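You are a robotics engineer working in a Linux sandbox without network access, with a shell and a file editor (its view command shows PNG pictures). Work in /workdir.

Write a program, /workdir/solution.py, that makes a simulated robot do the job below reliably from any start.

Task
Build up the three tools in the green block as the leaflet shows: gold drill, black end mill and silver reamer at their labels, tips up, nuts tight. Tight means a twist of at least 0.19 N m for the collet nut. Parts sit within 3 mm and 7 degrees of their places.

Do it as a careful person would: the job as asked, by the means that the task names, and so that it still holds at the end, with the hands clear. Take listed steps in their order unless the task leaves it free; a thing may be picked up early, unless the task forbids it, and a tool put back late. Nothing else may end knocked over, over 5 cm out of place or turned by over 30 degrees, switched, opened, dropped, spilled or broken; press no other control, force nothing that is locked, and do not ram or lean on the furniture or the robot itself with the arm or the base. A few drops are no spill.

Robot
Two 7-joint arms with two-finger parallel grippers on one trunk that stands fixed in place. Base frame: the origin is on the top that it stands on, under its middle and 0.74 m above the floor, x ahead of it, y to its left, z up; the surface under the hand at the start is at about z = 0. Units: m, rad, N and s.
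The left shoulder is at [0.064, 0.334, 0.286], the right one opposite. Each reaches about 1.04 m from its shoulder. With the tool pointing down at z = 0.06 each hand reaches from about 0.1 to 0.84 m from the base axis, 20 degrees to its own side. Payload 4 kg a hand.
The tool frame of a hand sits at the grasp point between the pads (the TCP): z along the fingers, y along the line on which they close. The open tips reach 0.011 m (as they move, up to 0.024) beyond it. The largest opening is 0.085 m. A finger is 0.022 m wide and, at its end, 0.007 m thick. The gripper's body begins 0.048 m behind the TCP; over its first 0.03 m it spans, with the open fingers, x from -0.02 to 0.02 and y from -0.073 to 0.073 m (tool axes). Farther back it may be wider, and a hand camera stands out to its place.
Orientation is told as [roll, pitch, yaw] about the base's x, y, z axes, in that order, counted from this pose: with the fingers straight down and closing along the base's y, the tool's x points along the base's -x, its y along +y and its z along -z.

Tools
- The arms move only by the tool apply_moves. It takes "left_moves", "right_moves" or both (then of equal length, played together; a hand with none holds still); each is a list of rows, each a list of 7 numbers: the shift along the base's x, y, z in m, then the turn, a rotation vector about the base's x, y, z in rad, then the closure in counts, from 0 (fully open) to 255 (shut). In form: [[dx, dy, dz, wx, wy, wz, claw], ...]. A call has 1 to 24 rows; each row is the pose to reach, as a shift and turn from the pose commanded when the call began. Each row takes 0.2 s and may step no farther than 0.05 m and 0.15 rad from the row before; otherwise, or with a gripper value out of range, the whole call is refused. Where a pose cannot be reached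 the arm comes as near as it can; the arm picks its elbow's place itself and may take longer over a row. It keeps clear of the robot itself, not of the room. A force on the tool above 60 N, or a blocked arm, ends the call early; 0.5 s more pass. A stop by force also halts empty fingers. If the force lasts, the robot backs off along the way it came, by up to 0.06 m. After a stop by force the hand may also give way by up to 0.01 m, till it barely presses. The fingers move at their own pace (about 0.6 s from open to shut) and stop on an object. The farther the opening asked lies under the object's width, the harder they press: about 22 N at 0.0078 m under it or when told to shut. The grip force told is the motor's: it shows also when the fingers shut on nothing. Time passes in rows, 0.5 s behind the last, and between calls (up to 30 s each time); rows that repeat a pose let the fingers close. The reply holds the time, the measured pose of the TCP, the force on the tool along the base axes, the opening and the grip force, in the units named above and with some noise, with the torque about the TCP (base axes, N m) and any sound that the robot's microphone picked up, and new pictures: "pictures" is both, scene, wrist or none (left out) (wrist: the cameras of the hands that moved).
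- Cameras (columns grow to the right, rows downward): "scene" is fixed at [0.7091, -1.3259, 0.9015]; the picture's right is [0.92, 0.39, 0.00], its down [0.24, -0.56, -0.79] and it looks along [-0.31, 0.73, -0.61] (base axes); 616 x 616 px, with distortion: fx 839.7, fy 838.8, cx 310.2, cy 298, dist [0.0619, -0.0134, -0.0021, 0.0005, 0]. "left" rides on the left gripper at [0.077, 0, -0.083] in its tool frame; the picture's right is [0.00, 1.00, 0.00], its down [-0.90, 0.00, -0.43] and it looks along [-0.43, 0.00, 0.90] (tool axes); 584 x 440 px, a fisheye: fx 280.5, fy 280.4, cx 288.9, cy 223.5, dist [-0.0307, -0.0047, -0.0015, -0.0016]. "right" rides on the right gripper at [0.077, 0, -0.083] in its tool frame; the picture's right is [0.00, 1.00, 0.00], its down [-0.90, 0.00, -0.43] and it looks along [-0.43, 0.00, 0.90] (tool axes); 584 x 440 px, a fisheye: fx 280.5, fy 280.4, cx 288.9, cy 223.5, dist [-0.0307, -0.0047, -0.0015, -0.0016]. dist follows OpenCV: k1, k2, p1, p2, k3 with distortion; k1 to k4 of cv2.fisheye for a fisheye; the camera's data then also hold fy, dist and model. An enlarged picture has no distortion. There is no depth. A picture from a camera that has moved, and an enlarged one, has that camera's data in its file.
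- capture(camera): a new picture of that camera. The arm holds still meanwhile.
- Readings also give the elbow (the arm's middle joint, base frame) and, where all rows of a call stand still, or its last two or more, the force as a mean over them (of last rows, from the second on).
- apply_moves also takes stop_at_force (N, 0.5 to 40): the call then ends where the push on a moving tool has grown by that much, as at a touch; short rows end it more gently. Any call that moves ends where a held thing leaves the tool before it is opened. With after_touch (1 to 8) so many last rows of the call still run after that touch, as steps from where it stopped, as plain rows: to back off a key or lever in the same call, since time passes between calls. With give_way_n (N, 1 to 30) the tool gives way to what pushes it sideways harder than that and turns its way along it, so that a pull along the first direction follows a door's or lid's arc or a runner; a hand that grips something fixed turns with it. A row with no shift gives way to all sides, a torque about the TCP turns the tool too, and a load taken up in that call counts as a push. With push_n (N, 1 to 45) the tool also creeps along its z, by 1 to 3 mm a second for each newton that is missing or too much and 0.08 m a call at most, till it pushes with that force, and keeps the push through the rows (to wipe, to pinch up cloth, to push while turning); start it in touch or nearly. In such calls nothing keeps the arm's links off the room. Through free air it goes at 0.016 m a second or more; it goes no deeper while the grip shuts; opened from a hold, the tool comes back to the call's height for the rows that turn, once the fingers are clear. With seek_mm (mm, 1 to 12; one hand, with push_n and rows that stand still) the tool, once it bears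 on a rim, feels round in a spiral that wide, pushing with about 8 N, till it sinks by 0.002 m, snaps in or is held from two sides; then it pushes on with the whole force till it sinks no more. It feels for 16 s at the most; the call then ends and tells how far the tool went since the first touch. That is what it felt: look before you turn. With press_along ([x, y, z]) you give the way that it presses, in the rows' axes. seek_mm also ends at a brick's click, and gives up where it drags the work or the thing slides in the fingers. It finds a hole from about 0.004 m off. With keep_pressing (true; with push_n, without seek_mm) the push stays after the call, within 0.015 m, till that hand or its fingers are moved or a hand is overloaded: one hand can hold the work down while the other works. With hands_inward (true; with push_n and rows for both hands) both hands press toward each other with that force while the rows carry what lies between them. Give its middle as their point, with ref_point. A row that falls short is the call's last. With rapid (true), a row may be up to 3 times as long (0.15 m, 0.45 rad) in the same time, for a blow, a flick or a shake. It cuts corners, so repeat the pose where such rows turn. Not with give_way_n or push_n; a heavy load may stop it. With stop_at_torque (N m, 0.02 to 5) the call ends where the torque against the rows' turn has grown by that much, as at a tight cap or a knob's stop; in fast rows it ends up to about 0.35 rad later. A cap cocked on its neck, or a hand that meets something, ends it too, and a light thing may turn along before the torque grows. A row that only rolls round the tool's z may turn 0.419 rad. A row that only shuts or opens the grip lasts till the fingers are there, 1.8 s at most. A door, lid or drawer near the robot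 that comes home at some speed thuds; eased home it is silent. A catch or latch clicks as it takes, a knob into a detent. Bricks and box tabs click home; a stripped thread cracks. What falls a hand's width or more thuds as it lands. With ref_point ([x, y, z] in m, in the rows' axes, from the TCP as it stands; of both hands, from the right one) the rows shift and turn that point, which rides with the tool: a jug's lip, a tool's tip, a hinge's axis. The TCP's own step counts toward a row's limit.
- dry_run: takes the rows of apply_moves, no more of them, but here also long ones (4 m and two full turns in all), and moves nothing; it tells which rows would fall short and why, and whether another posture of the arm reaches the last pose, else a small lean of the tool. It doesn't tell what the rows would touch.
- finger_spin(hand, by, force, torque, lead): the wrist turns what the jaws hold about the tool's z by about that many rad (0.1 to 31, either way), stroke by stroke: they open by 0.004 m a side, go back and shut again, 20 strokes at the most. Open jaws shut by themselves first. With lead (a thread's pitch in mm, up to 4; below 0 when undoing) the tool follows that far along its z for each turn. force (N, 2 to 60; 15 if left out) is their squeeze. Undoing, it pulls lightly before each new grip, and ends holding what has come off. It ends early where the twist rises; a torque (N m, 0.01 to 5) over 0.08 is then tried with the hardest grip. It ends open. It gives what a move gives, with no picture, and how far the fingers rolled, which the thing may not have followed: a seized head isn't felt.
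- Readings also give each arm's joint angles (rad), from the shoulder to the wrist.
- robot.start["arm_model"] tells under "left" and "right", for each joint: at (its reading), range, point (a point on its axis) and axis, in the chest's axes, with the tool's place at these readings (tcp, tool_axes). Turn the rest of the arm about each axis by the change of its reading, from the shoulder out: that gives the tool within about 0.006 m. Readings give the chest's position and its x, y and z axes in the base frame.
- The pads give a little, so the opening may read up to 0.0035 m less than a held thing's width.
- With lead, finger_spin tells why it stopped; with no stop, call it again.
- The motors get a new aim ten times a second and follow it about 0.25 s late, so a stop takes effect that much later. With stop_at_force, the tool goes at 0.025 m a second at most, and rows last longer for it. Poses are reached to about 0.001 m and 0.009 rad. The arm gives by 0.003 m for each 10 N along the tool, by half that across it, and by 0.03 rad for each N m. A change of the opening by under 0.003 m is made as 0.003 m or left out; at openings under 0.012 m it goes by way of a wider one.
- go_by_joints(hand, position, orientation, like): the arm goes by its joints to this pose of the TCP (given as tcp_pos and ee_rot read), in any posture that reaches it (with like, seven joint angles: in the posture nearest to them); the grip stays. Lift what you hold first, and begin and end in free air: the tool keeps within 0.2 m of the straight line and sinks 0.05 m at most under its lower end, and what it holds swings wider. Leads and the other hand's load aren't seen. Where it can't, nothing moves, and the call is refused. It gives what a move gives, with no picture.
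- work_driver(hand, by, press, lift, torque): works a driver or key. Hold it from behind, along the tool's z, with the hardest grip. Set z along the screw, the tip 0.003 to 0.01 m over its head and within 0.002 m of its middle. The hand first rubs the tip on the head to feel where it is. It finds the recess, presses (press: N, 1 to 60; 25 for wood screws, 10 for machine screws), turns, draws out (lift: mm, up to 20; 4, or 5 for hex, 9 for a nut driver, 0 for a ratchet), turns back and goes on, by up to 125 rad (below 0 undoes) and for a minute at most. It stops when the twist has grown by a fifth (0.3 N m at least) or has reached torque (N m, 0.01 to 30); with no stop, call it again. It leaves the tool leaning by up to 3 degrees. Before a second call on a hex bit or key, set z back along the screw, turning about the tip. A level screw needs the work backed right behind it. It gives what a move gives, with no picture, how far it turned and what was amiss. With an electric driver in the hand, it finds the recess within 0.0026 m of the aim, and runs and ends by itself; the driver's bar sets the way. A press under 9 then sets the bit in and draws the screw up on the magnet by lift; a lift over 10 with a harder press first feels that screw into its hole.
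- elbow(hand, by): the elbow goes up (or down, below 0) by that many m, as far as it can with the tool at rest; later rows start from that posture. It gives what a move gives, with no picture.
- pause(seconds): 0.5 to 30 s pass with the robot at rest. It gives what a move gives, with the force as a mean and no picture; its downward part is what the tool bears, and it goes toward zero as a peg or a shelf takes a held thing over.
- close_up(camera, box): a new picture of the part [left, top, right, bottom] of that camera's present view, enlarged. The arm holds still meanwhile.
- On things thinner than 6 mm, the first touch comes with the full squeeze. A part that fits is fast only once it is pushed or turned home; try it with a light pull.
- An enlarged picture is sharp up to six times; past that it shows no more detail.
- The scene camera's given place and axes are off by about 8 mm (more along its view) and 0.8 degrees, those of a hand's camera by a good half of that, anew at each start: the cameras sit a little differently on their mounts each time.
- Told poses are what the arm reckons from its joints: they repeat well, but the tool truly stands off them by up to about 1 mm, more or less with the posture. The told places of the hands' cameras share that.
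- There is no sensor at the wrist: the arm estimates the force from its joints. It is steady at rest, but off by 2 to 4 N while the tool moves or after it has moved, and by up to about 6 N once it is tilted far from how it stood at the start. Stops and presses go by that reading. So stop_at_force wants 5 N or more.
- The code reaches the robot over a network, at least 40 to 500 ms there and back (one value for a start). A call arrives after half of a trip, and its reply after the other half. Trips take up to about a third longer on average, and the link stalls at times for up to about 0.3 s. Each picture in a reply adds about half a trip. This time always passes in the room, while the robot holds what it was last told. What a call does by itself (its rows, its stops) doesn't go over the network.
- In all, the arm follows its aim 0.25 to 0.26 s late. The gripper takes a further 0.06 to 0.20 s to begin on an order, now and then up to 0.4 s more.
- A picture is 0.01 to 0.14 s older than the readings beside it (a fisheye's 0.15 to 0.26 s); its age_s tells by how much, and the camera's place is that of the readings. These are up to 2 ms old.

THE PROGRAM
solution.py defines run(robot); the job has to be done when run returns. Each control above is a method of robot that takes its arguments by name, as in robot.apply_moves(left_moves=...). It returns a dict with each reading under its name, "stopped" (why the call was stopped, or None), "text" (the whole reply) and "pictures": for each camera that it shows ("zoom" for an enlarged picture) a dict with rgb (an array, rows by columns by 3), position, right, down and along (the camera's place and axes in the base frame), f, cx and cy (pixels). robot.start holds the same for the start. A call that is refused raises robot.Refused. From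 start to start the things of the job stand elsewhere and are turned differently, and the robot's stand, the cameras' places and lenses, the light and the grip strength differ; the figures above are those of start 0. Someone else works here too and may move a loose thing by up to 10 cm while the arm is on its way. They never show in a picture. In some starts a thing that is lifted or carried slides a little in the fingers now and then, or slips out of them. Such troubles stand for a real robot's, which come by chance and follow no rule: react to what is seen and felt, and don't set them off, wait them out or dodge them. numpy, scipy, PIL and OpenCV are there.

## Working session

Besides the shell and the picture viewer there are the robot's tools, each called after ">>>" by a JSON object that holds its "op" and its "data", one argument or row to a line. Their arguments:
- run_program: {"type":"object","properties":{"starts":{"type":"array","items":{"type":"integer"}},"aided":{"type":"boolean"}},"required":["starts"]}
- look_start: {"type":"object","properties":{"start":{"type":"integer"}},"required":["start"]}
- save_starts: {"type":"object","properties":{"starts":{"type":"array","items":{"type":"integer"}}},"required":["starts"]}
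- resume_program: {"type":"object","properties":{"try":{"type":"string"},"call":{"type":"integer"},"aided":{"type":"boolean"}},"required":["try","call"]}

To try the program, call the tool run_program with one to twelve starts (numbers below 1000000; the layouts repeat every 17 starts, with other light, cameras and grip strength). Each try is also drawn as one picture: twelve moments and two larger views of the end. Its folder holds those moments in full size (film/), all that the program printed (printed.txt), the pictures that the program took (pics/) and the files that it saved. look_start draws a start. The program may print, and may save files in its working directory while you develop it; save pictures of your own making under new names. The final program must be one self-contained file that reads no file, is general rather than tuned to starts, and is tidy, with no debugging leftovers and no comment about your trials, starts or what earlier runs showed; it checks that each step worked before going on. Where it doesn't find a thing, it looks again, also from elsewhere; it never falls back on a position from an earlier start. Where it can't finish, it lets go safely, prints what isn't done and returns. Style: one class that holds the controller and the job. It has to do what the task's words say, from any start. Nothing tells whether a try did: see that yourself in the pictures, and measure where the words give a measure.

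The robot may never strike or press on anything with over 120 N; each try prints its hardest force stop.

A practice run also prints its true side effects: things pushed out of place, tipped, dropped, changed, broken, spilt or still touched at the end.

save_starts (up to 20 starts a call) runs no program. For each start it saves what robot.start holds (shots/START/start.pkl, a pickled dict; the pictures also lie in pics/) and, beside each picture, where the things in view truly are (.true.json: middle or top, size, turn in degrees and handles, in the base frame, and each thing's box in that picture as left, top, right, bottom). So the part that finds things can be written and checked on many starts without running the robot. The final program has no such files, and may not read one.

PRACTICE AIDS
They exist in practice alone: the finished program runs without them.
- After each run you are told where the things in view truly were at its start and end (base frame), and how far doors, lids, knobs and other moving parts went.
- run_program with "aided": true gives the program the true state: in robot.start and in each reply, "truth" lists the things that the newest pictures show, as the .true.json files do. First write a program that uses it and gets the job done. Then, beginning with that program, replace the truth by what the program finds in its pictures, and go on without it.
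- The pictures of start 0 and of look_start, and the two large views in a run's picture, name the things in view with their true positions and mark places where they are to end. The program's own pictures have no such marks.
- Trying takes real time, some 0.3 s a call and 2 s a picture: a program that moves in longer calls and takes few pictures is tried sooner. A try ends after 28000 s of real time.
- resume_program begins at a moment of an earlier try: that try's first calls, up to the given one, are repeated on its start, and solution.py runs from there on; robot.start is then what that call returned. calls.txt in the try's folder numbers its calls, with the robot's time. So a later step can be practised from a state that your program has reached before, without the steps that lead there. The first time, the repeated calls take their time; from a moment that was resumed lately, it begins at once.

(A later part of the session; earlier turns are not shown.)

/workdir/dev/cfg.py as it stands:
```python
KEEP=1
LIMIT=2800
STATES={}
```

>>> {"op": "run_program", "data": {
  "starts": [110,111,112,113,114,115,116,117,118,119,120,121],
  "aided": false
}}

```text
start 110: the program ran to its end; ended at 1038 s after 514 calls; force stops 0; side effects: none; picture: runs/033_start110/film.png
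truly, at the start (base frame, m): collet chuck middle [0.204, -0.335, 0.049], turned 47.0 degrees; collet middle [0.619, -0.446, 0.018], turned 71.0 degrees; twist drill middle [0.417, -0.54, 0.044], turned -39.0 degrees; collet chuck middle [0.406, -0.229, 0.049], turned 160.0 degrees; collet middle [0.324, -0.161, 0.018], turned 112.0 degrees; end mill middle [0.462, -0.484, 0.041], turned -39.0 degrees; collet chuck middle [0.258, -0.118, 0.049], turned -40.0 degrees; collet middle [0.591, -0.573, 0.018], turned 30.0 degrees; reamer middle [0.372, -0.596, 0.046], turned -39.0 degrees; collet nut middle [0.417, -0.633, 0.035], turned -39.0 degrees; collet nut middle [0.462, -0.577, 0.035], turned -39.0 degrees; collet nut middle [0.507, -0.521, 0.035], turned -39.0 degrees; leaflet middle [0.53, -0.069, 0.133], turned -45.0 degrees; collet stand middle [0.417, -0.54, 0.012], turned -39.0 degrees
truly, at the end (base frame, m): collet chuck middle [0.204, -0.335, 0.049], turned 47.0 degrees; collet middle [0.619, -0.446, 0.018], turned 71.0 degrees; twist drill middle [0.417, -0.54, 0.044], turned -39.0 degrees; collet chuck middle [0.406, -0.229, 0.049], turned 160.0 degrees; collet middle [0.324, -0.161, 0.018], turned 112.0 degrees; end mill middle [0.462, -0.484, 0.041], turned -39.0 degrees; collet chuck middle [0.258, -0.118, 0.049], turned -40.0 degrees; collet middle [0.591, -0.573, 0.018], turned 30.0 degrees; reamer middle [0.372, -0.596, 0.046], turned -39.0 degrees; collet nut middle [0.417, -0.633, 0.035], turned -39.0 degrees; collet nut middle [0.462, -0.577, 0.035], turned -39.0 degrees; collet nut middle [0.507, -0.521, 0.035], turned -39.0 degrees; leaflet middle [0.53, -0.069, 0.133], turned -45.0 degrees; blue holder stand middle [0.071, -0.099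, 0.028], turned -45.0 degrees
Stopped: can't find: nut.
Not done for the mill: chuck, collet, cutter, nut, tightening.
Not done for the drill: chuck, collet, cutter, nut, tightening.
Not done for the reamer: chuck, collet, cutter, nut, tightening.

start 111: the program ran to its end; ended at 1233 s after 566 calls; force stops 0; side effects: none; picture: runs/033_start111/film.png
truly, at the start (base frame, m): collet chuck middle [0.159, -0.327, 0.049], turned -35.0 degrees; collet middle [0.661, -0.517, 0.018], turned -113.0 degrees; twist drill middle [0.502, -0.412, 0.044], turned -44.0 degrees; collet chuck middle [0.242, -0.063, 0.022], turned 85.0 degrees; collet middle [0.36, -0.562, 0.018], turned 131.0 degrees; end mill middle [0.551, -0.36, 0.041], turned -44.0 degrees; collet chuck middle [0.404, -0.21, 0.022], turned -23.0 degrees; collet middle [0.24, -0.327, 0.018], turned -88.0 degrees; reamer middle [0.452, -0.464, 0.046], turned -44.0 degrees; collet nut middle [0.494, -0.504, 0.035], turned -44.0 degrees; collet nut middle [0.544, -0.452, 0.035], turned -44.0 degrees; collet nut middle [0.593, -0.4, 0.035], turned -44.0 degrees; leaflet middle [0.461, 0.01, 0.133], turned -50.0 degrees; collet stand middle [0.502, -0.412, 0.012], turned -44.0 degrees
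truly, at the end (base frame, m): collet chuck middle [0.297, -0.269, 0.063], turned 134.0 degrees; collet middle [0.297, -0.269, 0.106], turned -78.0 degrees; twist drill middle [0.23, -0.202, 0.126], turned 1.0 degrees; collet chuck middle [0.364, -0.336, 0.063], turned -46.0 degrees; collet middle [0.23, -0.202, 0.105], turned -157.0 degrees; end mill middle [0.297, -0.269, 0.123], turned -28.0 degrees; collet chuck middle [0.23, -0.202, 0.063], turned -46.0 degrees; collet middle [0.364, -0.336, 0.105], turned -98.0 degrees; reamer middle [0.364, -0.336, 0.128], turned -25.0 degrees; collet nut middle [0.364, -0.336, 0.113], turned -88.0 degrees; collet nut middle [0.23, -0.202, 0.113], turned -39.0 degrees; collet nut middle [0.297, -0.269, 0.113], turned -57.0 degrees; leaflet middle [0.461, 0.01, 0.133], turned -50.0 degrees; collet stand middle [0.502, -0.412, 0.012], turned -44.0 degrees; blue holder stand middle [0.115, -0.126, 0.028], turned -12.0 degrees
The three tools are built and their nuts are tight.

start 112: the program ran to its end; ended at 2382 s after 1013 calls; force stops 0; side effects: none; picture: runs/033_start112/film.png
truly, at the start (base frame, m): collet chuck middle [0.154, -0.308, 0.049], turned 34.0 degrees; collet middle [0.274, -0.355, 0.018], turned -62.0 degrees; twist drill middle [0.494, -0.468, 0.044], turned -72.0 degrees; collet chuck middle [0.111, -0.181, 0.022], turned -5.0 degrees; collet middle [0.402, -0.204, 0.018], turned -26.0 degrees; end mill middle [0.563, -0.445, 0.041], turned -72.0 degrees; collet chuck middle [0.326, -0.123, 0.049], turned -19.0 degrees; collet middle [0.442, -0.677, 0.018], turned 174.0 degrees; reamer middle [0.426, -0.491, 0.046], turned -72.0 degrees; collet nut middle [0.444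, -0.546, 0.035], turned -72.0 degrees; collet nut middle [0.513, -0.523, 0.035], turned -72.0 degrees; collet nut middle [0.581, -0.5, 0.035], turned -72.0 degrees; leaflet middle [0.566, -0.093, 0.133], turned -53.0 degrees; collet stand middle [0.494, -0.468, 0.012], turned -72.0 degrees
truly, at the end (base frame, m): collet chuck middle [0.23, -0.202, 0.063], turned -45.0 degrees; collet middle [0.23, -0.202, 0.106], turned -14.0 degrees; twist drill middle [0.23, -0.202, 0.126], turned -17.0 degrees; collet chuck middle [0.364, -0.336, 0.063], turned -45.0 degrees; collet middle [0.364, -0.336, 0.106], turned -67.0 degrees; end mill middle [0.297, -0.268, 0.123], turned -47.0 degrees; collet chuck middle [0.297, -0.269, 0.063], turned -45.0 degrees; collet middle [0.297, -0.269, 0.106], turned -129.0 degrees; reamer middle [0.455, -0.345, 0.005], turned -69.0 degrees; collet nut middle [0.444, -0.546, 0.035], turned -72.0 degrees; collet nut middle [0.513, -0.523, 0.035], turned -72.0 degrees; collet nut middle [0.581, -0.5, 0.035], turned -72.0 degrees; leaflet middle [0.566, -0.093, 0.133], turned -53.0 degrees; blue holder stand middle [0.071, -0.099, 0.028], turned -45.0 degrees
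Once more: the chuck has slipped out of the fingers.
Once more: the collet has slipped out of the fingers.
Once more: the reamer has slipped out of the fingers.
Stopped: can't find: reamer.
Not done for the mill: nut, tightening.
Not done for the drill: nut, tightening.
Not done for the reamer: cutter, nut, tightening.

start 113: the program ran to its end; ended at 1457 s after 747 calls; force stops 0; side effects: none; picture: runs/033_start113/film.png
truly, at the start (base frame, m): collet chuck middle [0.401, -0.244, 0.049], turned -117.0 degrees; collet middle [0.377, -0.475, 0.018], turned -115.0 degrees; twist drill middle [0.586, -0.495, 0.044], turned -51.0 degrees; collet chuck middle [0.282, -0.108, 0.049], turned -75.0 degrees; collet middle [0.521, -0.344, 0.018], turned -88.0 degrees; end mill middle [0.642, -0.45, 0.041], turned -51.0 degrees; collet chuck middle [0.184, -0.364, 0.049], turned -69.0 degrees; collet middle [0.266, -0.344, 0.018], turned 11.0 degrees; reamer middle [0.53, -0.541, 0.046], turned -51.0 degrees; collet nut middle [0.567, -0.586, 0.035], turned -51.0 degrees; collet nut middle [0.623, -0.54, 0.035], turned -51.0 degrees; collet nut middle [0.678, -0.495, 0.035], turned -51.0 degrees; leaflet middle [0.538, -0.05, 0.133], turned -45.0 degrees; collet stand middle [0.586, -0.495, 0.012], turned -51.0 degrees
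truly, at the end (base frame, m): collet chuck middle [0.332, -0.304, 0.063], turned 134.0 degrees; collet middle [0.265, -0.237, 0.105], turned -70.0 degrees; twist drill middle [0.265, -0.237, 0.126], turned -3.0 degrees; collet chuck middle [0.265, -0.237, 0.063], turned 135.0 degrees; collet middle [0.332, -0.304, 0.105], turned -84.0 degrees; end mill middle [0.332, -0.304, 0.123], turned -30.0 degrees; collet chuck middle [0.399, -0.371, 0.063], turned 134.0 degrees; collet middle [0.399, -0.371, 0.106], turned 71.0 degrees; reamer middle [0.399, -0.371, 0.128], turned 1.0 degrees; collet nut middle [0.399, -0.371, 0.113], turned -36.0 degrees; collet nut middle [0.332, -0.304, 0.113], turned -77.0 degrees; collet nut middle [0.265, -0.237, 0.113], turned -66.0 degrees; leaflet middle [0.538, -0.05, 0.133], turned -45.0 degrees; collet stand middle [0.586, -0.495, 0.012], turned -51.0 degrees; blue holder stand middle [0.106, -0.134, 0.028], turned -45.0 degrees
Once more: the nut is not tight yet.
Once more: the nut is not tight yet.
Once more: the nut is not tight yet.
Once more: the nut is not tight yet.
Once more: the nut is not tight yet.
The three tools are built and their nuts are tight.

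start 114: the program ran to its end; ended at 1626 s after 828 calls; force stops 0; side effects: none; picture: runs/033_start114/film.png
truly, at the start (base frame, m): collet chuck middle [0.165, -0.366, 0.049], turned 63.0 degrees; collet middle [0.419, -0.216, 0.018], turned -133.0 degrees; twist drill middle [0.491, -0.502, 0.044], turned -12.0 degrees; collet chuck middle [0.145, -0.275, 0.049], turned 44.0 degrees; collet middle [0.21, -0.434, 0.018], turned -91.0 degrees; end mill middle [0.506, -0.432, 0.041], turned -12.0 degrees; collet chuck middle [0.319, -0.189, 0.049], turned -165.0 degrees; collet middle [0.283, -0.535, 0.018], turned 150.0 degrees; reamer middle [0.476, -0.573, 0.046], turned -12.0 degrees; collet nut middle [0.533, -0.585, 0.035], turned -12.0 degrees; collet nut middle [0.548, -0.515, 0.035], turned -12.0 degrees; collet nut middle [0.563, -0.444, 0.035], turned -12.0 degrees; leaflet middle [0.441, -0.025, 0.133], turned -47.0 degrees; collet stand middle [0.491, -0.502, 0.012], turned -12.0 degrees
truly, at the end (base frame, m): collet chuck middle [0.23, -0.201, 0.063], turned -46.0 degrees; collet middle [0.297, -0.269, 0.106], turned -103.0 degrees; twist drill middle [0.23, -0.202, 0.126], turned 46.0 degrees; collet chuck middle [0.364, -0.336, 0.063], turned -46.0 degrees; collet middle [0.364, -0.336, 0.106], turned -45.0 degrees; end mill middle [0.297, -0.269, 0.123], turned 44.0 degrees; collet chuck middle [0.297, -0.269, 0.063], turned 134.0 degrees; collet middle [0.23, -0.202, 0.106], turned -136.0 degrees; reamer middle [0.364, -0.336, 0.128], turned 21.0 degrees; collet nut middle [0.364, -0.336, 0.113], turned 15.0 degrees; collet nut middle [0.297, -0.269, 0.113], turned 21.0 degrees; collet nut middle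 [0.23, -0.201, 0.113], turned 32.0 degrees; leaflet middle [0.441, -0.025, 0.133], turned -47.0 degrees; collet stand middle [0.491, -0.502, 0.012], turned -12.0 degrees; blue holder stand middle [0.071, -0.099, 0.028], turned -45.0 degrees
Once more: the nut is not tight yet.
Once more: the nut is not tight yet.
Once more: the nut is not tight yet.
Once more: the nut is not tight yet.
Once more: the nut is not tight yet.
Once more: the nut is not tight yet.
Once more: the nut is not tight yet.
The three tools are built and their nuts are tight.

start 115: the program ran to its end; ended at 1817 s after 899 calls; force stops 0; side effects: none; picture: runs/033_start115/film.png
truly, at the start (base frame, m): collet chuck middle [0.282, -0.467, 0.049], turned -10.0 degrees; collet middle [0.504, -0.357, 0.018], turned -108.0 degrees; twist drill middle [0.471, -0.515, 0.044], turned -41.0 degrees; collet chuck middle [0.367, -0.216, 0.049], turned -106.0 degrees; collet middle [0.619, -0.553, 0.018], turned -34.0 degrees; end mill middle [0.518, -0.461, 0.041], turned -41.0 degrees; collet chuck middle [0.095, -0.24, 0.049], turned 164.0 degrees; collet middle [0.526, -0.313, 0.018], turned -141.0 degrees; reamer middle [0.424, -0.57, 0.046], turned -41.0 degrees; collet nut middle [0.468, -0.608, 0.035], turned -41.0 degrees; collet nut middle [0.515, -0.553, 0.035], turned -41.0 degrees; collet nut middle [0.562, -0.498, 0.035], turned -41.0 degrees; collet stand middle [0.471, -0.515, 0.012], turned -41.0 degrees; leaflet middle [0.577, -0.111, 0.133], turned -54.0 degrees
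truly, at the end (base frame, m): collet chuck middle [0.297, -0.268, 0.063], turned -46.0 degrees; collet middle [0.229, -0.201, 0.106], turned -56.0 degrees; twist drill middle [0.23, -0.201, 0.126], turned 29.0 degrees; collet chuck middle [0.364, -0.336, 0.063], turned -46.0 degrees; collet middle [0.297, -0.268, 0.106], turned 7.0 degrees; end mill middle [0.297, -0.268, 0.123], turned -2.0 degrees; collet chuck middle [0.23, -0.201, 0.063], turned 134.0 degrees; collet middle [0.364, -0.336, 0.106], turned -33.0 degrees; reamer middle [0.364, -0.336, 0.128], turned 13.0 degrees; collet nut middle [0.297, -0.268, 0.113], turned 4.0 degrees; collet nut middle [0.23, -0.201, 0.113], turned 19.0 degrees; collet nut middle [0.364, -0.336, 0.113], turned -26.0 degrees; leaflet middle [0.605, -0.1, 0.133], turned -57.0 degrees; collet stand middle [0.471, -0.515, 0.012], turned -41.0 degrees; blue holder stand middle [0.071, -0.099, 0.028], turned -45.0 degrees
Once more: the chuck has slipped out of the fingers.
Once more: the chuck does not sit right.
Once more: the collet has slipped out of the fingers.
The three tools are built and their nuts are tight.

start 116: the program ran to its end; ended at 1102 s after 535 calls; force stops 0; side effects: none; picture: runs/033_start116/film.png
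truly, at the start (base frame, m): collet chuck middle [0.178, -0.153, 0.049], turned -79.0 degrees; collet middle [0.423, -0.256, 0.018], turned 111.0 degrees; twist drill middle [0.429, -0.469, 0.044], turned -44.0 degrees; collet chuck middle [0.246, -0.06, 0.049], turned -137.0 degrees; collet middle [0.239, -0.479, 0.018], turned -128.0 degrees; end mill middle [0.479, -0.418, 0.041], turned -44.0 degrees; collet chuck middle [0.386, -0.183, 0.049], turned 71.0 degrees; collet middle [0.287, -0.424, 0.018], turned -88.0 degrees; reamer middle [0.378, -0.521, 0.046], turned -44.0 degrees; collet nut middle [0.42, -0.561, 0.035], turned -44.0 degrees; collet nut middle [0.47, -0.509, 0.035], turned -44.0 degrees; collet nut middle [0.52, -0.458, 0.035], turned -44.0 degrees; leaflet middle [0.468, -0.029, 0.133], turned -44.0 degrees; collet stand middle [0.429, -0.469, 0.012], turned -44.0 degrees
truly, at the end (base frame, m): collet chuck middle [0.364, -0.336, 0.063], turned 134.0 degrees; collet middle [0.297, -0.269, 0.106], turned 117.0 degrees; twist drill middle [0.23, -0.201, 0.126], turned 8.0 degrees; collet chuck middle [0.297, -0.269, 0.063], turned 134.0 degrees; collet middle [0.364, -0.336, 0.106], turned -83.0 degrees; end mill middle [0.297, -0.268, 0.123], turned -17.0 degrees; collet chuck middle [0.23, -0.201, 0.063], turned -46.0 degrees; collet middle [0.23, -0.201, 0.106], turned -31.0 degrees; reamer middle [0.364, -0.336, 0.128], turned 16.0 degrees; collet nut middle [0.364, -0.336, 0.113], turned -9.0 degrees; collet nut middle [0.23, -0.201, 0.113], turned 20.0 degrees; collet nut middle [0.297, -0.269, 0.113], turned -20.0 degrees; leaflet middle [0.468, -0.029, 0.133], turned -44.0 degrees; collet stand middle [0.429, -0.469, 0.012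], turned -44.0 degrees; blue holder stand middle [0.071, -0.099, 0.028], turned -45.0 degrees
The three tools are built and their nuts are tight.

start 117: the program ran to its end; ended at 1035 s after 561 calls; force stops 0; side effects: none; picture: runs/033_start117/film.png
truly, at the start (base frame, m): collet chuck middle [0.292, -0.4, 0.049], turned -12.0 degrees; collet middle [0.488, -0.475, 0.018], turned 37.0 degrees; twist drill middle [0.532, -0.574, 0.044], turned -46.0 degrees; collet chuck middle [0.315, -0.11, 0.049], turned 168.0 degrees; collet middle [0.491, -0.4, 0.018], turned 28.0 degrees; end mill middle [0.584, -0.524, 0.041], turned -46.0 degrees; collet chuck middle [0.206, -0.351, 0.049], turned 43.0 degrees; collet middle [0.245, -0.499, 0.018], turned 90.0 degrees; reamer middle [0.48, -0.624, 0.046], turned -46.0 degrees; collet nut middle [0.521, -0.666, 0.035], turned -46.0 degrees; collet nut middle [0.573, -0.616, 0.035], turned -46.0 degrees; collet nut middle [0.624, -0.566, 0.035], turned -46.0 degrees; leaflet middle [0.578, -0.123, 0.133], turned -40.0 degrees; collet stand middle [0.532, -0.574, 0.012], turned -46.0 degrees
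truly, at the end (base frame, m): collet chuck middle [0.265, -0.237, 0.063], turned -45.0 degrees; collet middle [0.399, -0.371, 0.106], turned 52.0 degrees; twist drill middle [0.265, -0.237, 0.126], turned -8.0 degrees; collet chuck middle [0.332, -0.304, 0.063], turned 134.0 degrees; collet middle [0.332, -0.304, 0.106], turned 37.0 degrees; end mill middle [0.332, -0.304, 0.123], turned -19.0 degrees; collet chuck middle [0.399, -0.371, 0.063], turned -46.0 degrees; collet middle [0.265, -0.237, 0.106], turned 143.0 degrees; reamer middle [0.399, -0.371, 0.128], turned 42.0 degrees; collet nut middle [0.399, -0.371, 0.113], turned -49.0 degrees; collet nut middle [0.332, -0.304, 0.113], turned -56.0 degrees; collet nut middle [0.265, -0.237, 0.113], turned -104.0 degrees; leaflet middle [0.578, -0.123, 0.133], turned -40.0 degrees; collet stand middle [0.532, -0.574, 0.012], turned -46.0 degrees; blue holder stand middle [0.106, -0.134, 0.028], turned -45.0 degrees
Once more: the nut is not tight yet.
The three tools are built and their nuts are tight.

start 118: the program ran to its end; ended at 1408 s after 752 calls; force stops 0; side effects: none; picture: runs/033_start118/film.png
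truly, at the start (base frame, m): collet chuck middle [0.192, 0.436, 0.049], turned -140.0 degrees; collet middle [0.207, 0.528, 0.018], turned 164.0 degrees; twist drill middle [0.137, 0.133, 0.044], turned -141.0 degrees; collet chuck middle [0.271, 0.573, 0.049], turned -11.0 degrees; collet middle [0.342, 0.283, 0.018], turned 113.0 degrees; end mill middle [0.182, 0.077, 0.041], turned -141.0 degrees; collet chuck middle [0.411, 0.5, 0.049], turned 76.0 degrees; collet middle [0.316, 0.232, 0.011], turned 91.0 degrees; reamer middle [0.092, 0.189, 0.046], turned -141.0 degrees; collet nut middle [0.046, 0.153, 0.035], turned -141.0 degrees; collet nut middle [0.091, 0.097, 0.035], turned -141.0 degrees; collet nut middle [0.136, 0.04, 0.035], turned -141.0 degrees; leaflet middle [0.483, 0.088, 0.133], turned -140.0 degrees; blue holder stand middle [0.466, 0.566, 0.028], turned -135.0 degrees; collet stand middle [0.137, 0.133, 0.012], turned -141.0 degrees
truly, at the end (base frame, m): collet chuck middle [0.23, 0.272, 0.063], turned 44.0 degrees; collet middle [0.297, 0.34, 0.106], turned 162.0 degrees; twist drill middle [0.364, 0.407, 0.126], turned -44.0 degrees; collet chuck middle [0.364, 0.407, 0.063], turned -136.0 degrees; collet middle [0.364, 0.407, 0.106], turned 148.0 degrees; end mill middle [0.297, 0.34, 0.123], turned -58.0 degrees; collet chuck middle [0.297, 0.34, 0.063], turned 44.0 degrees; collet middle [0.23, 0.272, 0.106], turned 87.0 degrees; reamer middle [0.23, 0.272, 0.128], turned -72.0 degrees; collet nut middle [0.23, 0.272, 0.113], turned -67.0 degrees; collet nut middle [0.364, 0.407, 0.113], turned -47.0 degrees; collet nut middle [0.297, 0.34, 0.113], turned -67.0 degrees; leaflet middle [0.483, 0.088, 0.133], turned -140.0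 degrees; collet stand middle [0.137, 0.133, 0.012], turned -141.0 degrees; blue holder stand middle [0.466, 0.566, 0.028], turned -135.0 degrees
Once more: the nut is not tight yet.
Once more: the nut is not tight yet.
Once more: the nut is not tight yet.
Once more: the nut is not tight yet.
The three tools are built and their nuts are tight.

start 119: the program ran to its end; ended at 1213 s after 574 calls; force stops 0; side effects: none; picture: runs/033_start119/film.png
truly, at the start (base frame, m): collet chuck middle [0.187, 0.009, 0.049], turned -23.0 degrees; collet middle [0.22, -0.332, 0.018], turned 100.0 degrees; twist drill middle [0.469, -0.522, 0.044], turned -34.0 degrees; collet chuck middle [0.318, -0.168, 0.049], turned -52.0 degrees; collet middle [0.626, -0.586, 0.018], turned 29.0 degrees; end mill middle [0.508, -0.462, 0.041], turned -34.0 degrees; collet chuck middle [0.108, -0.218, 0.049], turned -8.0 degrees; collet middle [0.337, -0.529, 0.018], turned -154.0 degrees; reamer middle [0.429, -0.582, 0.046], turned -34.0 degrees; collet nut middle [0.477, -0.614, 0.035], turned -34.0 degrees; collet nut middle [0.517, -0.554, 0.035], turned -34.0 degrees; collet nut middle [0.557, -0.494, 0.035], turned -34.0 degrees; leaflet middle [0.547, -0.086, 0.133], turned -35.0 degrees; collet stand middle [0.469, -0.522, 0.012], turned -34.0 degrees
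truly, at the end (base frame, m): collet chuck middle [0.297, -0.269, 0.063], turned 134.0 degrees; collet middle [0.364, -0.336, 0.106], turned 117.0 degrees; twist drill middle [0.23, -0.201, 0.126], turned 34.0 degrees; collet chuck middle [0.23, -0.201, 0.063], turned 134.0 degrees; collet middle [0.297, -0.269, 0.106], turned 70.0 degrees; end mill middle [0.297, -0.268, 0.123], turned 5.0 degrees; collet chuck middle [0.364, -0.336, 0.063], turned 134.0 degrees; collet middle [0.23, -0.201, 0.106], turned -72.0 degrees; reamer middle [0.364, -0.336, 0.128], turned 6.0 degrees; collet nut middle [0.23, -0.201, 0.113], turned 42.0 degrees; collet nut middle [0.364, -0.336, 0.113], turned -8.0 degrees; collet nut middle [0.297, -0.269, 0.113], turned -6.0 degrees; leaflet middle [0.547, -0.086, 0.133], turned -35.0 degrees; collet stand middle [0.469, -0.522, 0.012], turned -34.0 degrees; blue holder stand middle [0.071, -0.099, 0.028], turned -45.0 degrees
Once more: the chuck does not sit right.
Once more: the chuck does not sit right.
The three tools are built and their nuts are tight.

start 120: the program ran to its end; ended at 2421 s after 1177 calls; force stops 0; side effects: none; picture: runs/033_start120/film.png
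truly, at the start (base frame, m): collet chuck middle [0.379, -0.169, 0.049], turned -19.0 degrees; collet middle [0.25, -0.426, 0.018], turned 170.0 degrees; twist drill middle [0.434, -0.547, 0.044], turned -74.0 degrees; collet chuck middle [0.238, -0.038, 0.049], turned -105.0 degrees; collet middle [0.221, -0.342, 0.018], turned 58.0 degrees; end mill middle [0.503, -0.527, 0.041], turned -74.0 degrees; collet chuck middle [0.15, -0.195, 0.049], turned 25.0 degrees; collet middle [0.293, -0.154, 0.018], turned 32.0 degrees; reamer middle [0.365, -0.567, 0.046], turned -74.0 degrees; collet nut middle [0.381, -0.622, 0.035], turned -74.0 degrees; collet nut middle [0.45, -0.602, 0.035], turned -74.0 degrees; collet nut middle [0.519, -0.582, 0.035], turned -74.0 degrees; leaflet middle [0.531, -0.078, 0.133], turned -48.0 degrees; collet stand middle [0.434, -0.547, 0.012], turned -74.0 degrees
truly, at the end (base frame, m): collet chuck middle [0.364, -0.336, 0.063], turned -46.0 degrees; collet middle [0.23, -0.201, 0.105], turned 141.0 degrees; twist drill middle [0.23, -0.201, 0.126], turned 125.0 degrees; collet chuck middle [0.297, -0.269, 0.063], turned 134.0 degrees; collet middle [0.364, -0.336, 0.106], turned 65.0 degrees; end mill middle [0.297, -0.269, 0.123], turned -21.0 degrees; collet chuck middle [0.23, -0.201, 0.063], turned -46.0 degrees; collet middle [0.297, -0.268, 0.106], turned 25.0 degrees; reamer middle [0.364, -0.336, 0.128], turned -38.0 degrees; collet nut middle [0.381, -0.622, 0.035], turned -74.0 degrees; collet nut middle [0.23, -0.201, 0.113], turned 150.0 degrees; collet nut middle [0.297, -0.269, 0.113], turned -30.0 degrees; leaflet middle [0.531, -0.078, 0.133], turned -48.0 degrees; blue holder stand middle [0.071, -0.099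, 0.028], turned -45.0 degrees
Once more: the nut is not tight yet.
Once more: the nut is not tight yet.
Once more: the nut is not tight yet.
Once more: the nut is not tight yet.
Once more: the nut is not tight yet.
Once more: the nut is not tight yet.
Once more: the nut is not tight yet.
Once more: the arm did not get where it should.
Once more: the nut is not tight yet.
Once more: the nut is not tight yet.
Once more: the nut is not tight yet.
Once more: the nut is not tight yet.
Once more: the nut is not tight yet.
Once more: the nut is not tight yet.
Once more: the nut is not tight yet.
Once more: the nut is not tight yet.
Stopped: this step has been tried too often.
Not done for the mill: nothing.
Not done for the drill: tightening.
Not done for the reamer: nut, tightening.

start 121: the program ran to its end; ended at 1056 s after 540 calls; force stops 0; side effects: none; picture: runs/033_start121/film.png
truly, at the start (base frame, m): collet chuck middle [0.125, -0.266, 0.049], turned 144.0 degrees; collet middle [0.378, -0.224, 0.018], turned -83.0 degrees; twist drill middle [0.588, -0.529, 0.044], turned -25.0 degrees; collet chuck middle [0.236, -0.396, 0.049], turned -126.0 degrees; collet middle [0.498, -0.707, 0.018], turned -64.0 degrees; end mill middle [0.618, -0.464, 0.041], turned -25.0 degrees; collet chuck middle [0.251, -0.12, 0.049], turned -44.0 degrees; collet middle [0.367, -0.579, 0.018], turned 126.0 degrees; reamer middle [0.557, -0.594, 0.046], turned -25.0 degrees; collet nut middle [0.61, -0.619, 0.035], turned -25.0 degrees; collet nut middle [0.64, -0.553, 0.035], turned -25.0 degrees; collet nut middle [0.67, -0.488, 0.035], turned -25.0 degrees; leaflet middle [0.569, -0.112, 0.133], turned -38.0 degrees; collet stand middle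 [0.588, -0.529, 0.012], turned -25.0 degrees
truly, at the end (base frame, m): collet chuck middle [0.399, -0.371, 0.063], turned -46.0 degrees; collet middle [0.4, -0.371, 0.106], turned -98.0 degrees; twist drill middle [0.265, -0.237, 0.126], turned 22.0 degrees; collet chuck middle [0.265, -0.237, 0.063], turned 135.0 degrees; collet middle [0.332, -0.304, 0.106], turned -7.0 degrees; end mill middle [0.332, -0.304, 0.123], turned -6.0 degrees; collet chuck middle [0.332, -0.304, 0.063], turned 134.0 degrees; collet middle [0.265, -0.237, 0.106], turned -162.0 degrees; reamer middle [0.399, -0.371, 0.128], turned 17.0 degrees; collet nut middle [0.332, -0.304, 0.113], turned 3.0 degrees; collet nut middle [0.399, -0.371, 0.113], turned -11.0 degrees; collet nut middle [0.265, -0.237, 0.113], turned 11.0 degrees; leaflet middle [0.569, -0.112, 0.133], turned -38.0 degrees; collet stand middle [0.588, -0.529, 0.012], turned -25.0 degrees; blue holder stand middle [0.106, -0.134, 0.028], turned -45.0 degrees
The three tools are built and their nuts are tight.
```

```bash
cd /workdir; ls runs/033_start120 runs/033_start120/pics | head -30; ls runs/033_start120/pics/*.png | wc -l; tail -60 runs/033_start120/calls.txt | cut -c1-200; cat dev/parts/z_dev.py
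```

```text
runs/033_start120:
calls.txt
film
film.png
pics
printed.txt
solution.py

runs/033_start120/pics:
000_left.json
000_left.png
000_right.json
000_right.png
000_scene.json
000_scene.png
001_right.json
001_right.png
004_right.json
004_right.png
006_right.json
006_right.png
009_right.json
009_right.png
012_right.json
012_right.png
013_zoom.json
013_zoom.png
014_zoom.json
014_zoom.png
017_right.json
107
1118 2295.2 s apply_moves
1119 2297.3 s apply_moves
1120 2297.6 s close_up
1121 2306.7 s go_by_joints
1122 2307.0 s close_up
1123 2308.7 s apply_moves
1124 2310.1 s apply_moves
1125 2323.4 s go_by_joints
1126 2323.6 s dry_run
1127 2327.8 s apply_moves
1128 2329.3 s apply_moves
1129 2332.1 s apply_moves
1130 2333.9 s apply_moves
1131 2336.7 s apply_moves
1132 2338.7 s apply_moves
1133 2341.9 s apply_moves
1134 2343.7 s apply_moves
1135 2346.5 s apply_moves
1136 2348.5 s apply_moves
1137 2351.6 s apply_moves
1138 2353.4 s apply_moves
1139 2356.1 s apply_moves
1140 2358.0 s apply_moves
1141 2360.9 s apply_moves
1142 2362.7 s apply_moves
1143 2365.5 s apply_moves
1144 2367.1 s apply_moves
1145 2369.8 s apply_moves
1146 2372.0 s apply_moves
1147 2374.8 s apply_moves
1148 2376.9 s apply_moves
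1149 2379.6 s apply_moves
1150 2382.0 s apply_moves
1151 2384.8 s apply_moves
1152 2385.7 s apply_moves
1153 2386.7 s apply_moves
1154 2387.7 s apply_moves
1155 2388.6 s apply_moves
1156 2389.6 s apply_moves
1157 2390.5 s apply_moves
1158 2391.5 s apply_moves
1159 2392.5 s apply_moves
1160 2393.8 s apply_moves
1161 2395.3 s apply_moves
1162 2396.3 s apply_moves
1163 2397.3 s apply_moves
1164 2398.2 s apply_moves
1165 2399.2 s apply_moves
1166 2400.1 s apply_moves
1167 2401.2 s apply_moves
1168 2402.2 s apply_moves
1169 2403.3 s apply_moves
1170 2405.1 s apply_moves
1171 2407.3 s apply_moves
1172 2407.5 s close_up
1173 2416.6 s go_by_joints
1174 2416.9 s close_up
1175 2418.6 s apply_moves
1176 2420.0 s apply_moves
1177 2421.1 s apply_moves


# ================================================================ DEV ONLY
import pickle, time, resource, glob, os
np.set_printoptions(precision=4, suppress=True, linewidth=200)
CFG = {}
exec(open('/workdir/dev/cfg.py').read(), CFG)
NAME = {'collet chuck': 'chuck', 'collet': 'collet', 'collet nut': 'nut', 'twist drill': 'drill', 'end mill': 'mill', 'reamer': 'reamer'}
LOG = open('log.txt', 'w')
_print = print
class Spy:
    def __init__(s, robot): s.r = robot; s.start = robot.start; s.Refused = robot.Refused; s.n = s.m = 0; s.aided = 'truth' in robot.start; s.t = robot.start.get('time', 0); s.truth = []; s.t0 = time.time(); s.np = 0
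    def __getattr__(s, name):
        def f(**k):
            s.n += 1
            if s.t > CFG.get('LIMIT', 1600) or s.n > CFG.get('CALLS', 1e9): raise KeyboardInterrupt('dev limit')
            try: r = getattr(s.r, name)(**k)
            except s.Refused as e: log('REFUSED', name, str(e)[:60], *[np.round(k[a], 2) for a in ('position', 'orientation', 'like') if a in k]); raise
            s.t = r.get('time', s.t); s.m += 1
            if r.get('pictures'): s.truth = r.get('truth') or []; s.np += 1
            if name == 'dry_run':
                if 'every row' not in r['text']: log('  dry:', r['text'][:400].replace('\n', '|'))
            elif name not in ('capture', 'close_up'):
                odd = [l for l in r['text'].split('\n') if not l.startswith(('time', 'left_', 'right_', 'chest', 'left joints allow', 'right joints allow'))]
                h = 'left' if 'left_moves' in k or k.get('hand') == 'left' else 'right'
                o = {a: b for a, b in k.items() if not a.endswith('moves') and a not in ('hand', 'position', 'orientation', 'like')}
                if 'like' in k: o = f"off {1e3 * np.linalg.norm(np.subtract(k['position'], r[h + '_tcp_pos'])):.1f} dq {np.abs(np.subtract(k['like'], r[h + '_joint angles'])).max():.2f}"
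                log('   ', name[:5], len(k.get(h + '_moves', [])), o or '', np.array(r[h + '_tcp_pos']), np.array(r[h + '_ee_rot']), 'F', np.array(r[h + '_ft_force']), 'Tz', r[h + '_torque'][2], 'w', r[h + '_gripper_width'], r[h + '_gripper_force'], 'q', np.round(r[h + '_joint angles'], 2), '|'.join(odd)[:400])
            return r
        return f
def log(*a):
    _print(f'[{SPY.n} {SPY.t:.0f}s {time.time() - SPY.t0:.0f}r]', *a, file=LOG, flush=True)
def print(*a):
    log('PRINT', *a)
    if not str(a[0]).startswith(('Once', 'Not done')): _print(f'[{SPY.n} {SPY.t:.0f}s]', *a)
def err(p):
    T = [t for t in SPY.truth if t['name'] in NAME and (NAME[t['name']] == p.kind or p.kind in LABELS and NAME[t['name']] in LABELS)]
    s = f'{p.kind} mid {middle_of(p)} tilt {np.degrees(np.arccos(np.clip(p.axis[2], -1, 1))):.1f} score {p.score:.2f}'
    if T:
        t = min(T, key=lambda t: np.linalg.norm(middle_of(p) - t['centre']))
        s += f" ERR {np.round(1e3 * (middle_of(p) - t['centre']), 1)} true tilt {t['tilt']}"
        s += f" yaw {t['yaw']}"
    return s
def shot(v, parts, tag):
    im = v.rgb.copy()
    for p in parts:
        sight = unit(v.eye - p.foot - p.axis * length_of(p.kind) * .7); st = int(round(np.degrees(np.arccos(sight @ p.axis)) / 4))
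        X = contours(p.kind, p.hidden, 64)[st][0] @ frame_along(p.axis, sight).T + p.foot
        for k, u in enumerate(project(v, X)): cv2.circle(im, (int(u[0] * 16), int(u[1] * 16)), 20, (255, 0, 0) if k < 64 else (0, 255, 255), -1, cv2.LINE_AA, 4)
    cv2.putText(im, f'{SPY.n} {tag} ' + ' '.join(f'{p.score:.2f}' for p in parts[:1]), (5, 30), 0, 1, (255, 255, 0), 2)
    Image.fromarray(im).save(f'o_{SPY.n:04d}_{tag}.jpg', quality=85)
_settle = settle
def settle(p, views):
    r = _settle(p, views); LAST.append(r); return r
LAST = []
class Dev(ToolBuilder):
    def close_up(J, *a):
        J.view = super().close_up(*a); return J.view
    def view_of(J, P):
        v = super().view_of(P)
        if CFG.get('KEEP'):
            pickle.dump(dict(P, rgb=cv2.imencode('.png', P['rgb'])[1], pose=J.pose(), width=J.reading('gripper_width'), mount=J.mount, truth=SPY.truth, held=J.held and {k: x for k, x in vars(J.held).items() if k != 'view'}), open(f'v_{SPY.n:04d}.pkl', 'wb'))
        return v
    def set_fixtures(J, *a):
        J.places = a; log('fixtures', J.block, J.mount, a); super().set_fixtures(*a)
    def read_labels(J):
        r = super().read_labels(); log('labels', [(s.x, s.cutter) for s in J.sockets], len(r)); return r
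    def inspect(J, kinds, point, reach):
        n, c = len(J.loose), SPY.n; LAST.clear(); super().inspect(kinds, point, reach)
        if SPY.n > c:
            best = sorted(LAST, key=lambda p: -p.score)
            log('inspect', kinds[:2], point, '->', err(J.loose[-1]) if len(J.loose) > n else 'NOTHING', [(p.kind, round(float(p.score), 2)) for p in best[:3]])
            shot(J.view, J.loose[n:] or best[:1], 'insp' if len(J.loose) > n else 'none')
    def take_stock(J):
        super().take_stock(); log('stock', [(p.kind, p.foot.round(3)) for p in J.loose], 'MB', resource.getrusage(0).ru_maxrss // 1024)
    def take(J, part, socket=None):
        log('take', err(part), 'socket', socket and socket.x); r = super().take(part, socket)
        if r: log('taken', J.taken_from, 'held', J.held.foot, J.held.axis)
        if r and 'DROP' in CFG: CFG['DROP'](J, globals())
        return r
    def follow(J, path, **o):
        if o.get('stop_at_force') == 9 and LAST and not getattr(J, 'turning', 0): log('hover', err(LAST[-1])); shot(J.view, LAST[-1:], 'hover')
        return super().follow(path, **o)
    def come_round(J, *a):
        J.turning = 1
        try: r = super().come_round(*a)
        finally: J.turning = 0
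        log('stroke', len(r), r[0], r[-1, 5]); return r
    def lower(J, goal):
        if J.held and SPY.aided:
            p = moved(J.held, tool_axes(J.pose()), J.pose()[:3]); v = J.close_up(middle_of(p), .07); log('dead', err(p)); shot(v, [p], 'held')
        r = super().lower(goal)
        if J.held: log('lowered', moved(J.held, tool_axes(J.pose()), J.pose()[:3]).foot, r)
        return r
    def twist_along(J, poses):
        r = super().twist_along(poses); log('twist', r.round(3)); return r
    def sighting(J, name, socket, heights):
        p, V = super().sighting(name, socket, heights); log('sight', err(p), 'foot', p.foot[2].round(4), 'axis off', (1e3 * (J.axis_of(socket) - on_bench(J.block, [socket.x, 0, 0]))).round(1), 'views', [np.arccos(unit(v.eye - middle_of(p))[2]).round(2) for v in V])
        for k, v in enumerate(V): shot(v, [p], f'sight{k}')
        return p, V
    def next_step(J):
        step = super().next_step()
        if J.block is not None and hasattr(J, 'places') and not J.held:
            strip = lambda p: p and dict(vars(p))
            pickle.dump(dict(block=J.block, mount=J.mount, places=J.places, hand=J.hand, told=J.camera.told, cam={k: x for k, x in vars(J.camera).items() if k in ('focal', 'centre', 'fisheye')}, opening=J.opening, readings={k: x for k, x in J.readings.items() if k != 'pictures'},
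                             loose=[strip(p) for p in J.loose], sockets=[dict(vars(s), stack=[strip(p) for p in s.stack]) for s in J.sockets], known=J.stock_known, strewn=J.strewn, lost=strip(J.lost), unseated=strip(J.unseated)), open(f'state_{SPY.m:04d}.pkl', 'wb'))
        if step: log('=====', SPY.m, getattr(step, 'func', step).__name__, [(x.x, J.due(x)) for x in getattr(step, 'args', ())])
        if CFG.get('EXP') and J.stock_known: return CFG['EXP'](J, globals())
        if step and 'UNTIL' in CFG and CFG['UNTIL'](J): return None
        return step
    def choose_hand(J):
        if not CFG.get('STATE'): super().choose_hand(); return log('hand', J.hand, J.block)
        S = pickle.load(open(CFG['STATE'], 'rb')); SPY.n = SPY.m = int(CFG['STATE'][-8:-4])
        J.readings = {**S['readings'], **J.readings}; J.block, J.mount, J.hand, J.opening = S['block'], S['mount'], S['hand'], S['opening']; J.shoulder = SHOULDERS[J.hand]
        def part(p):
            if p: p = SimpleNamespace(**p); p.grip = getattr(p, 'grip', KINDS[p.kind].grips[is_lying(p)]); return p
        J.loose = [part(p) for p in S['loose']]; J.sockets = [SimpleNamespace(**dict(s, stack=[part(p) for p in s['stack']])) for s in S['sockets']]; J.stock_known = S.get('known', True); J.strewn = S.get('strewn', False); J.lost = part(S.get('lost')); J.unseated = part(S.get('unseated'))
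        J.camera = SimpleNamespace(told=S['told'], seen=np.ones((440, 584)), **S['cam']); set_mount(J.camera, J.mount); J.set_fixtures(*S['places'])
        if 'HOOK' in CFG: CFG['HOOK'](J, globals())
def run(robot):
    global SPY
    SPY = Spy(robot)
    for f, more in CFG.get('STATES', {}).items():
        R = pickle.load(open(f, 'rb'))['readings']
        if abs(R['time'] - robot.start.get('time', -99)) < 25 and all(np.abs(np.subtract(R[k], robot.start.get(k, R[k]))).max() < .02 for k in ('left_joint angles', 'right_joint angles')): CFG.update(more, STATE=f)
    try: Dev(SPY).run()
    except BaseException:
        import traceback; log(traceback.format_exc()); print('CRASH', traceback.format_exc()[-300:])
    print('real', round(time.time() - SPY.t0), 'pics', SPY.np, 'MB', resource.getrusage(0).ru_maxrss // 1024)
```

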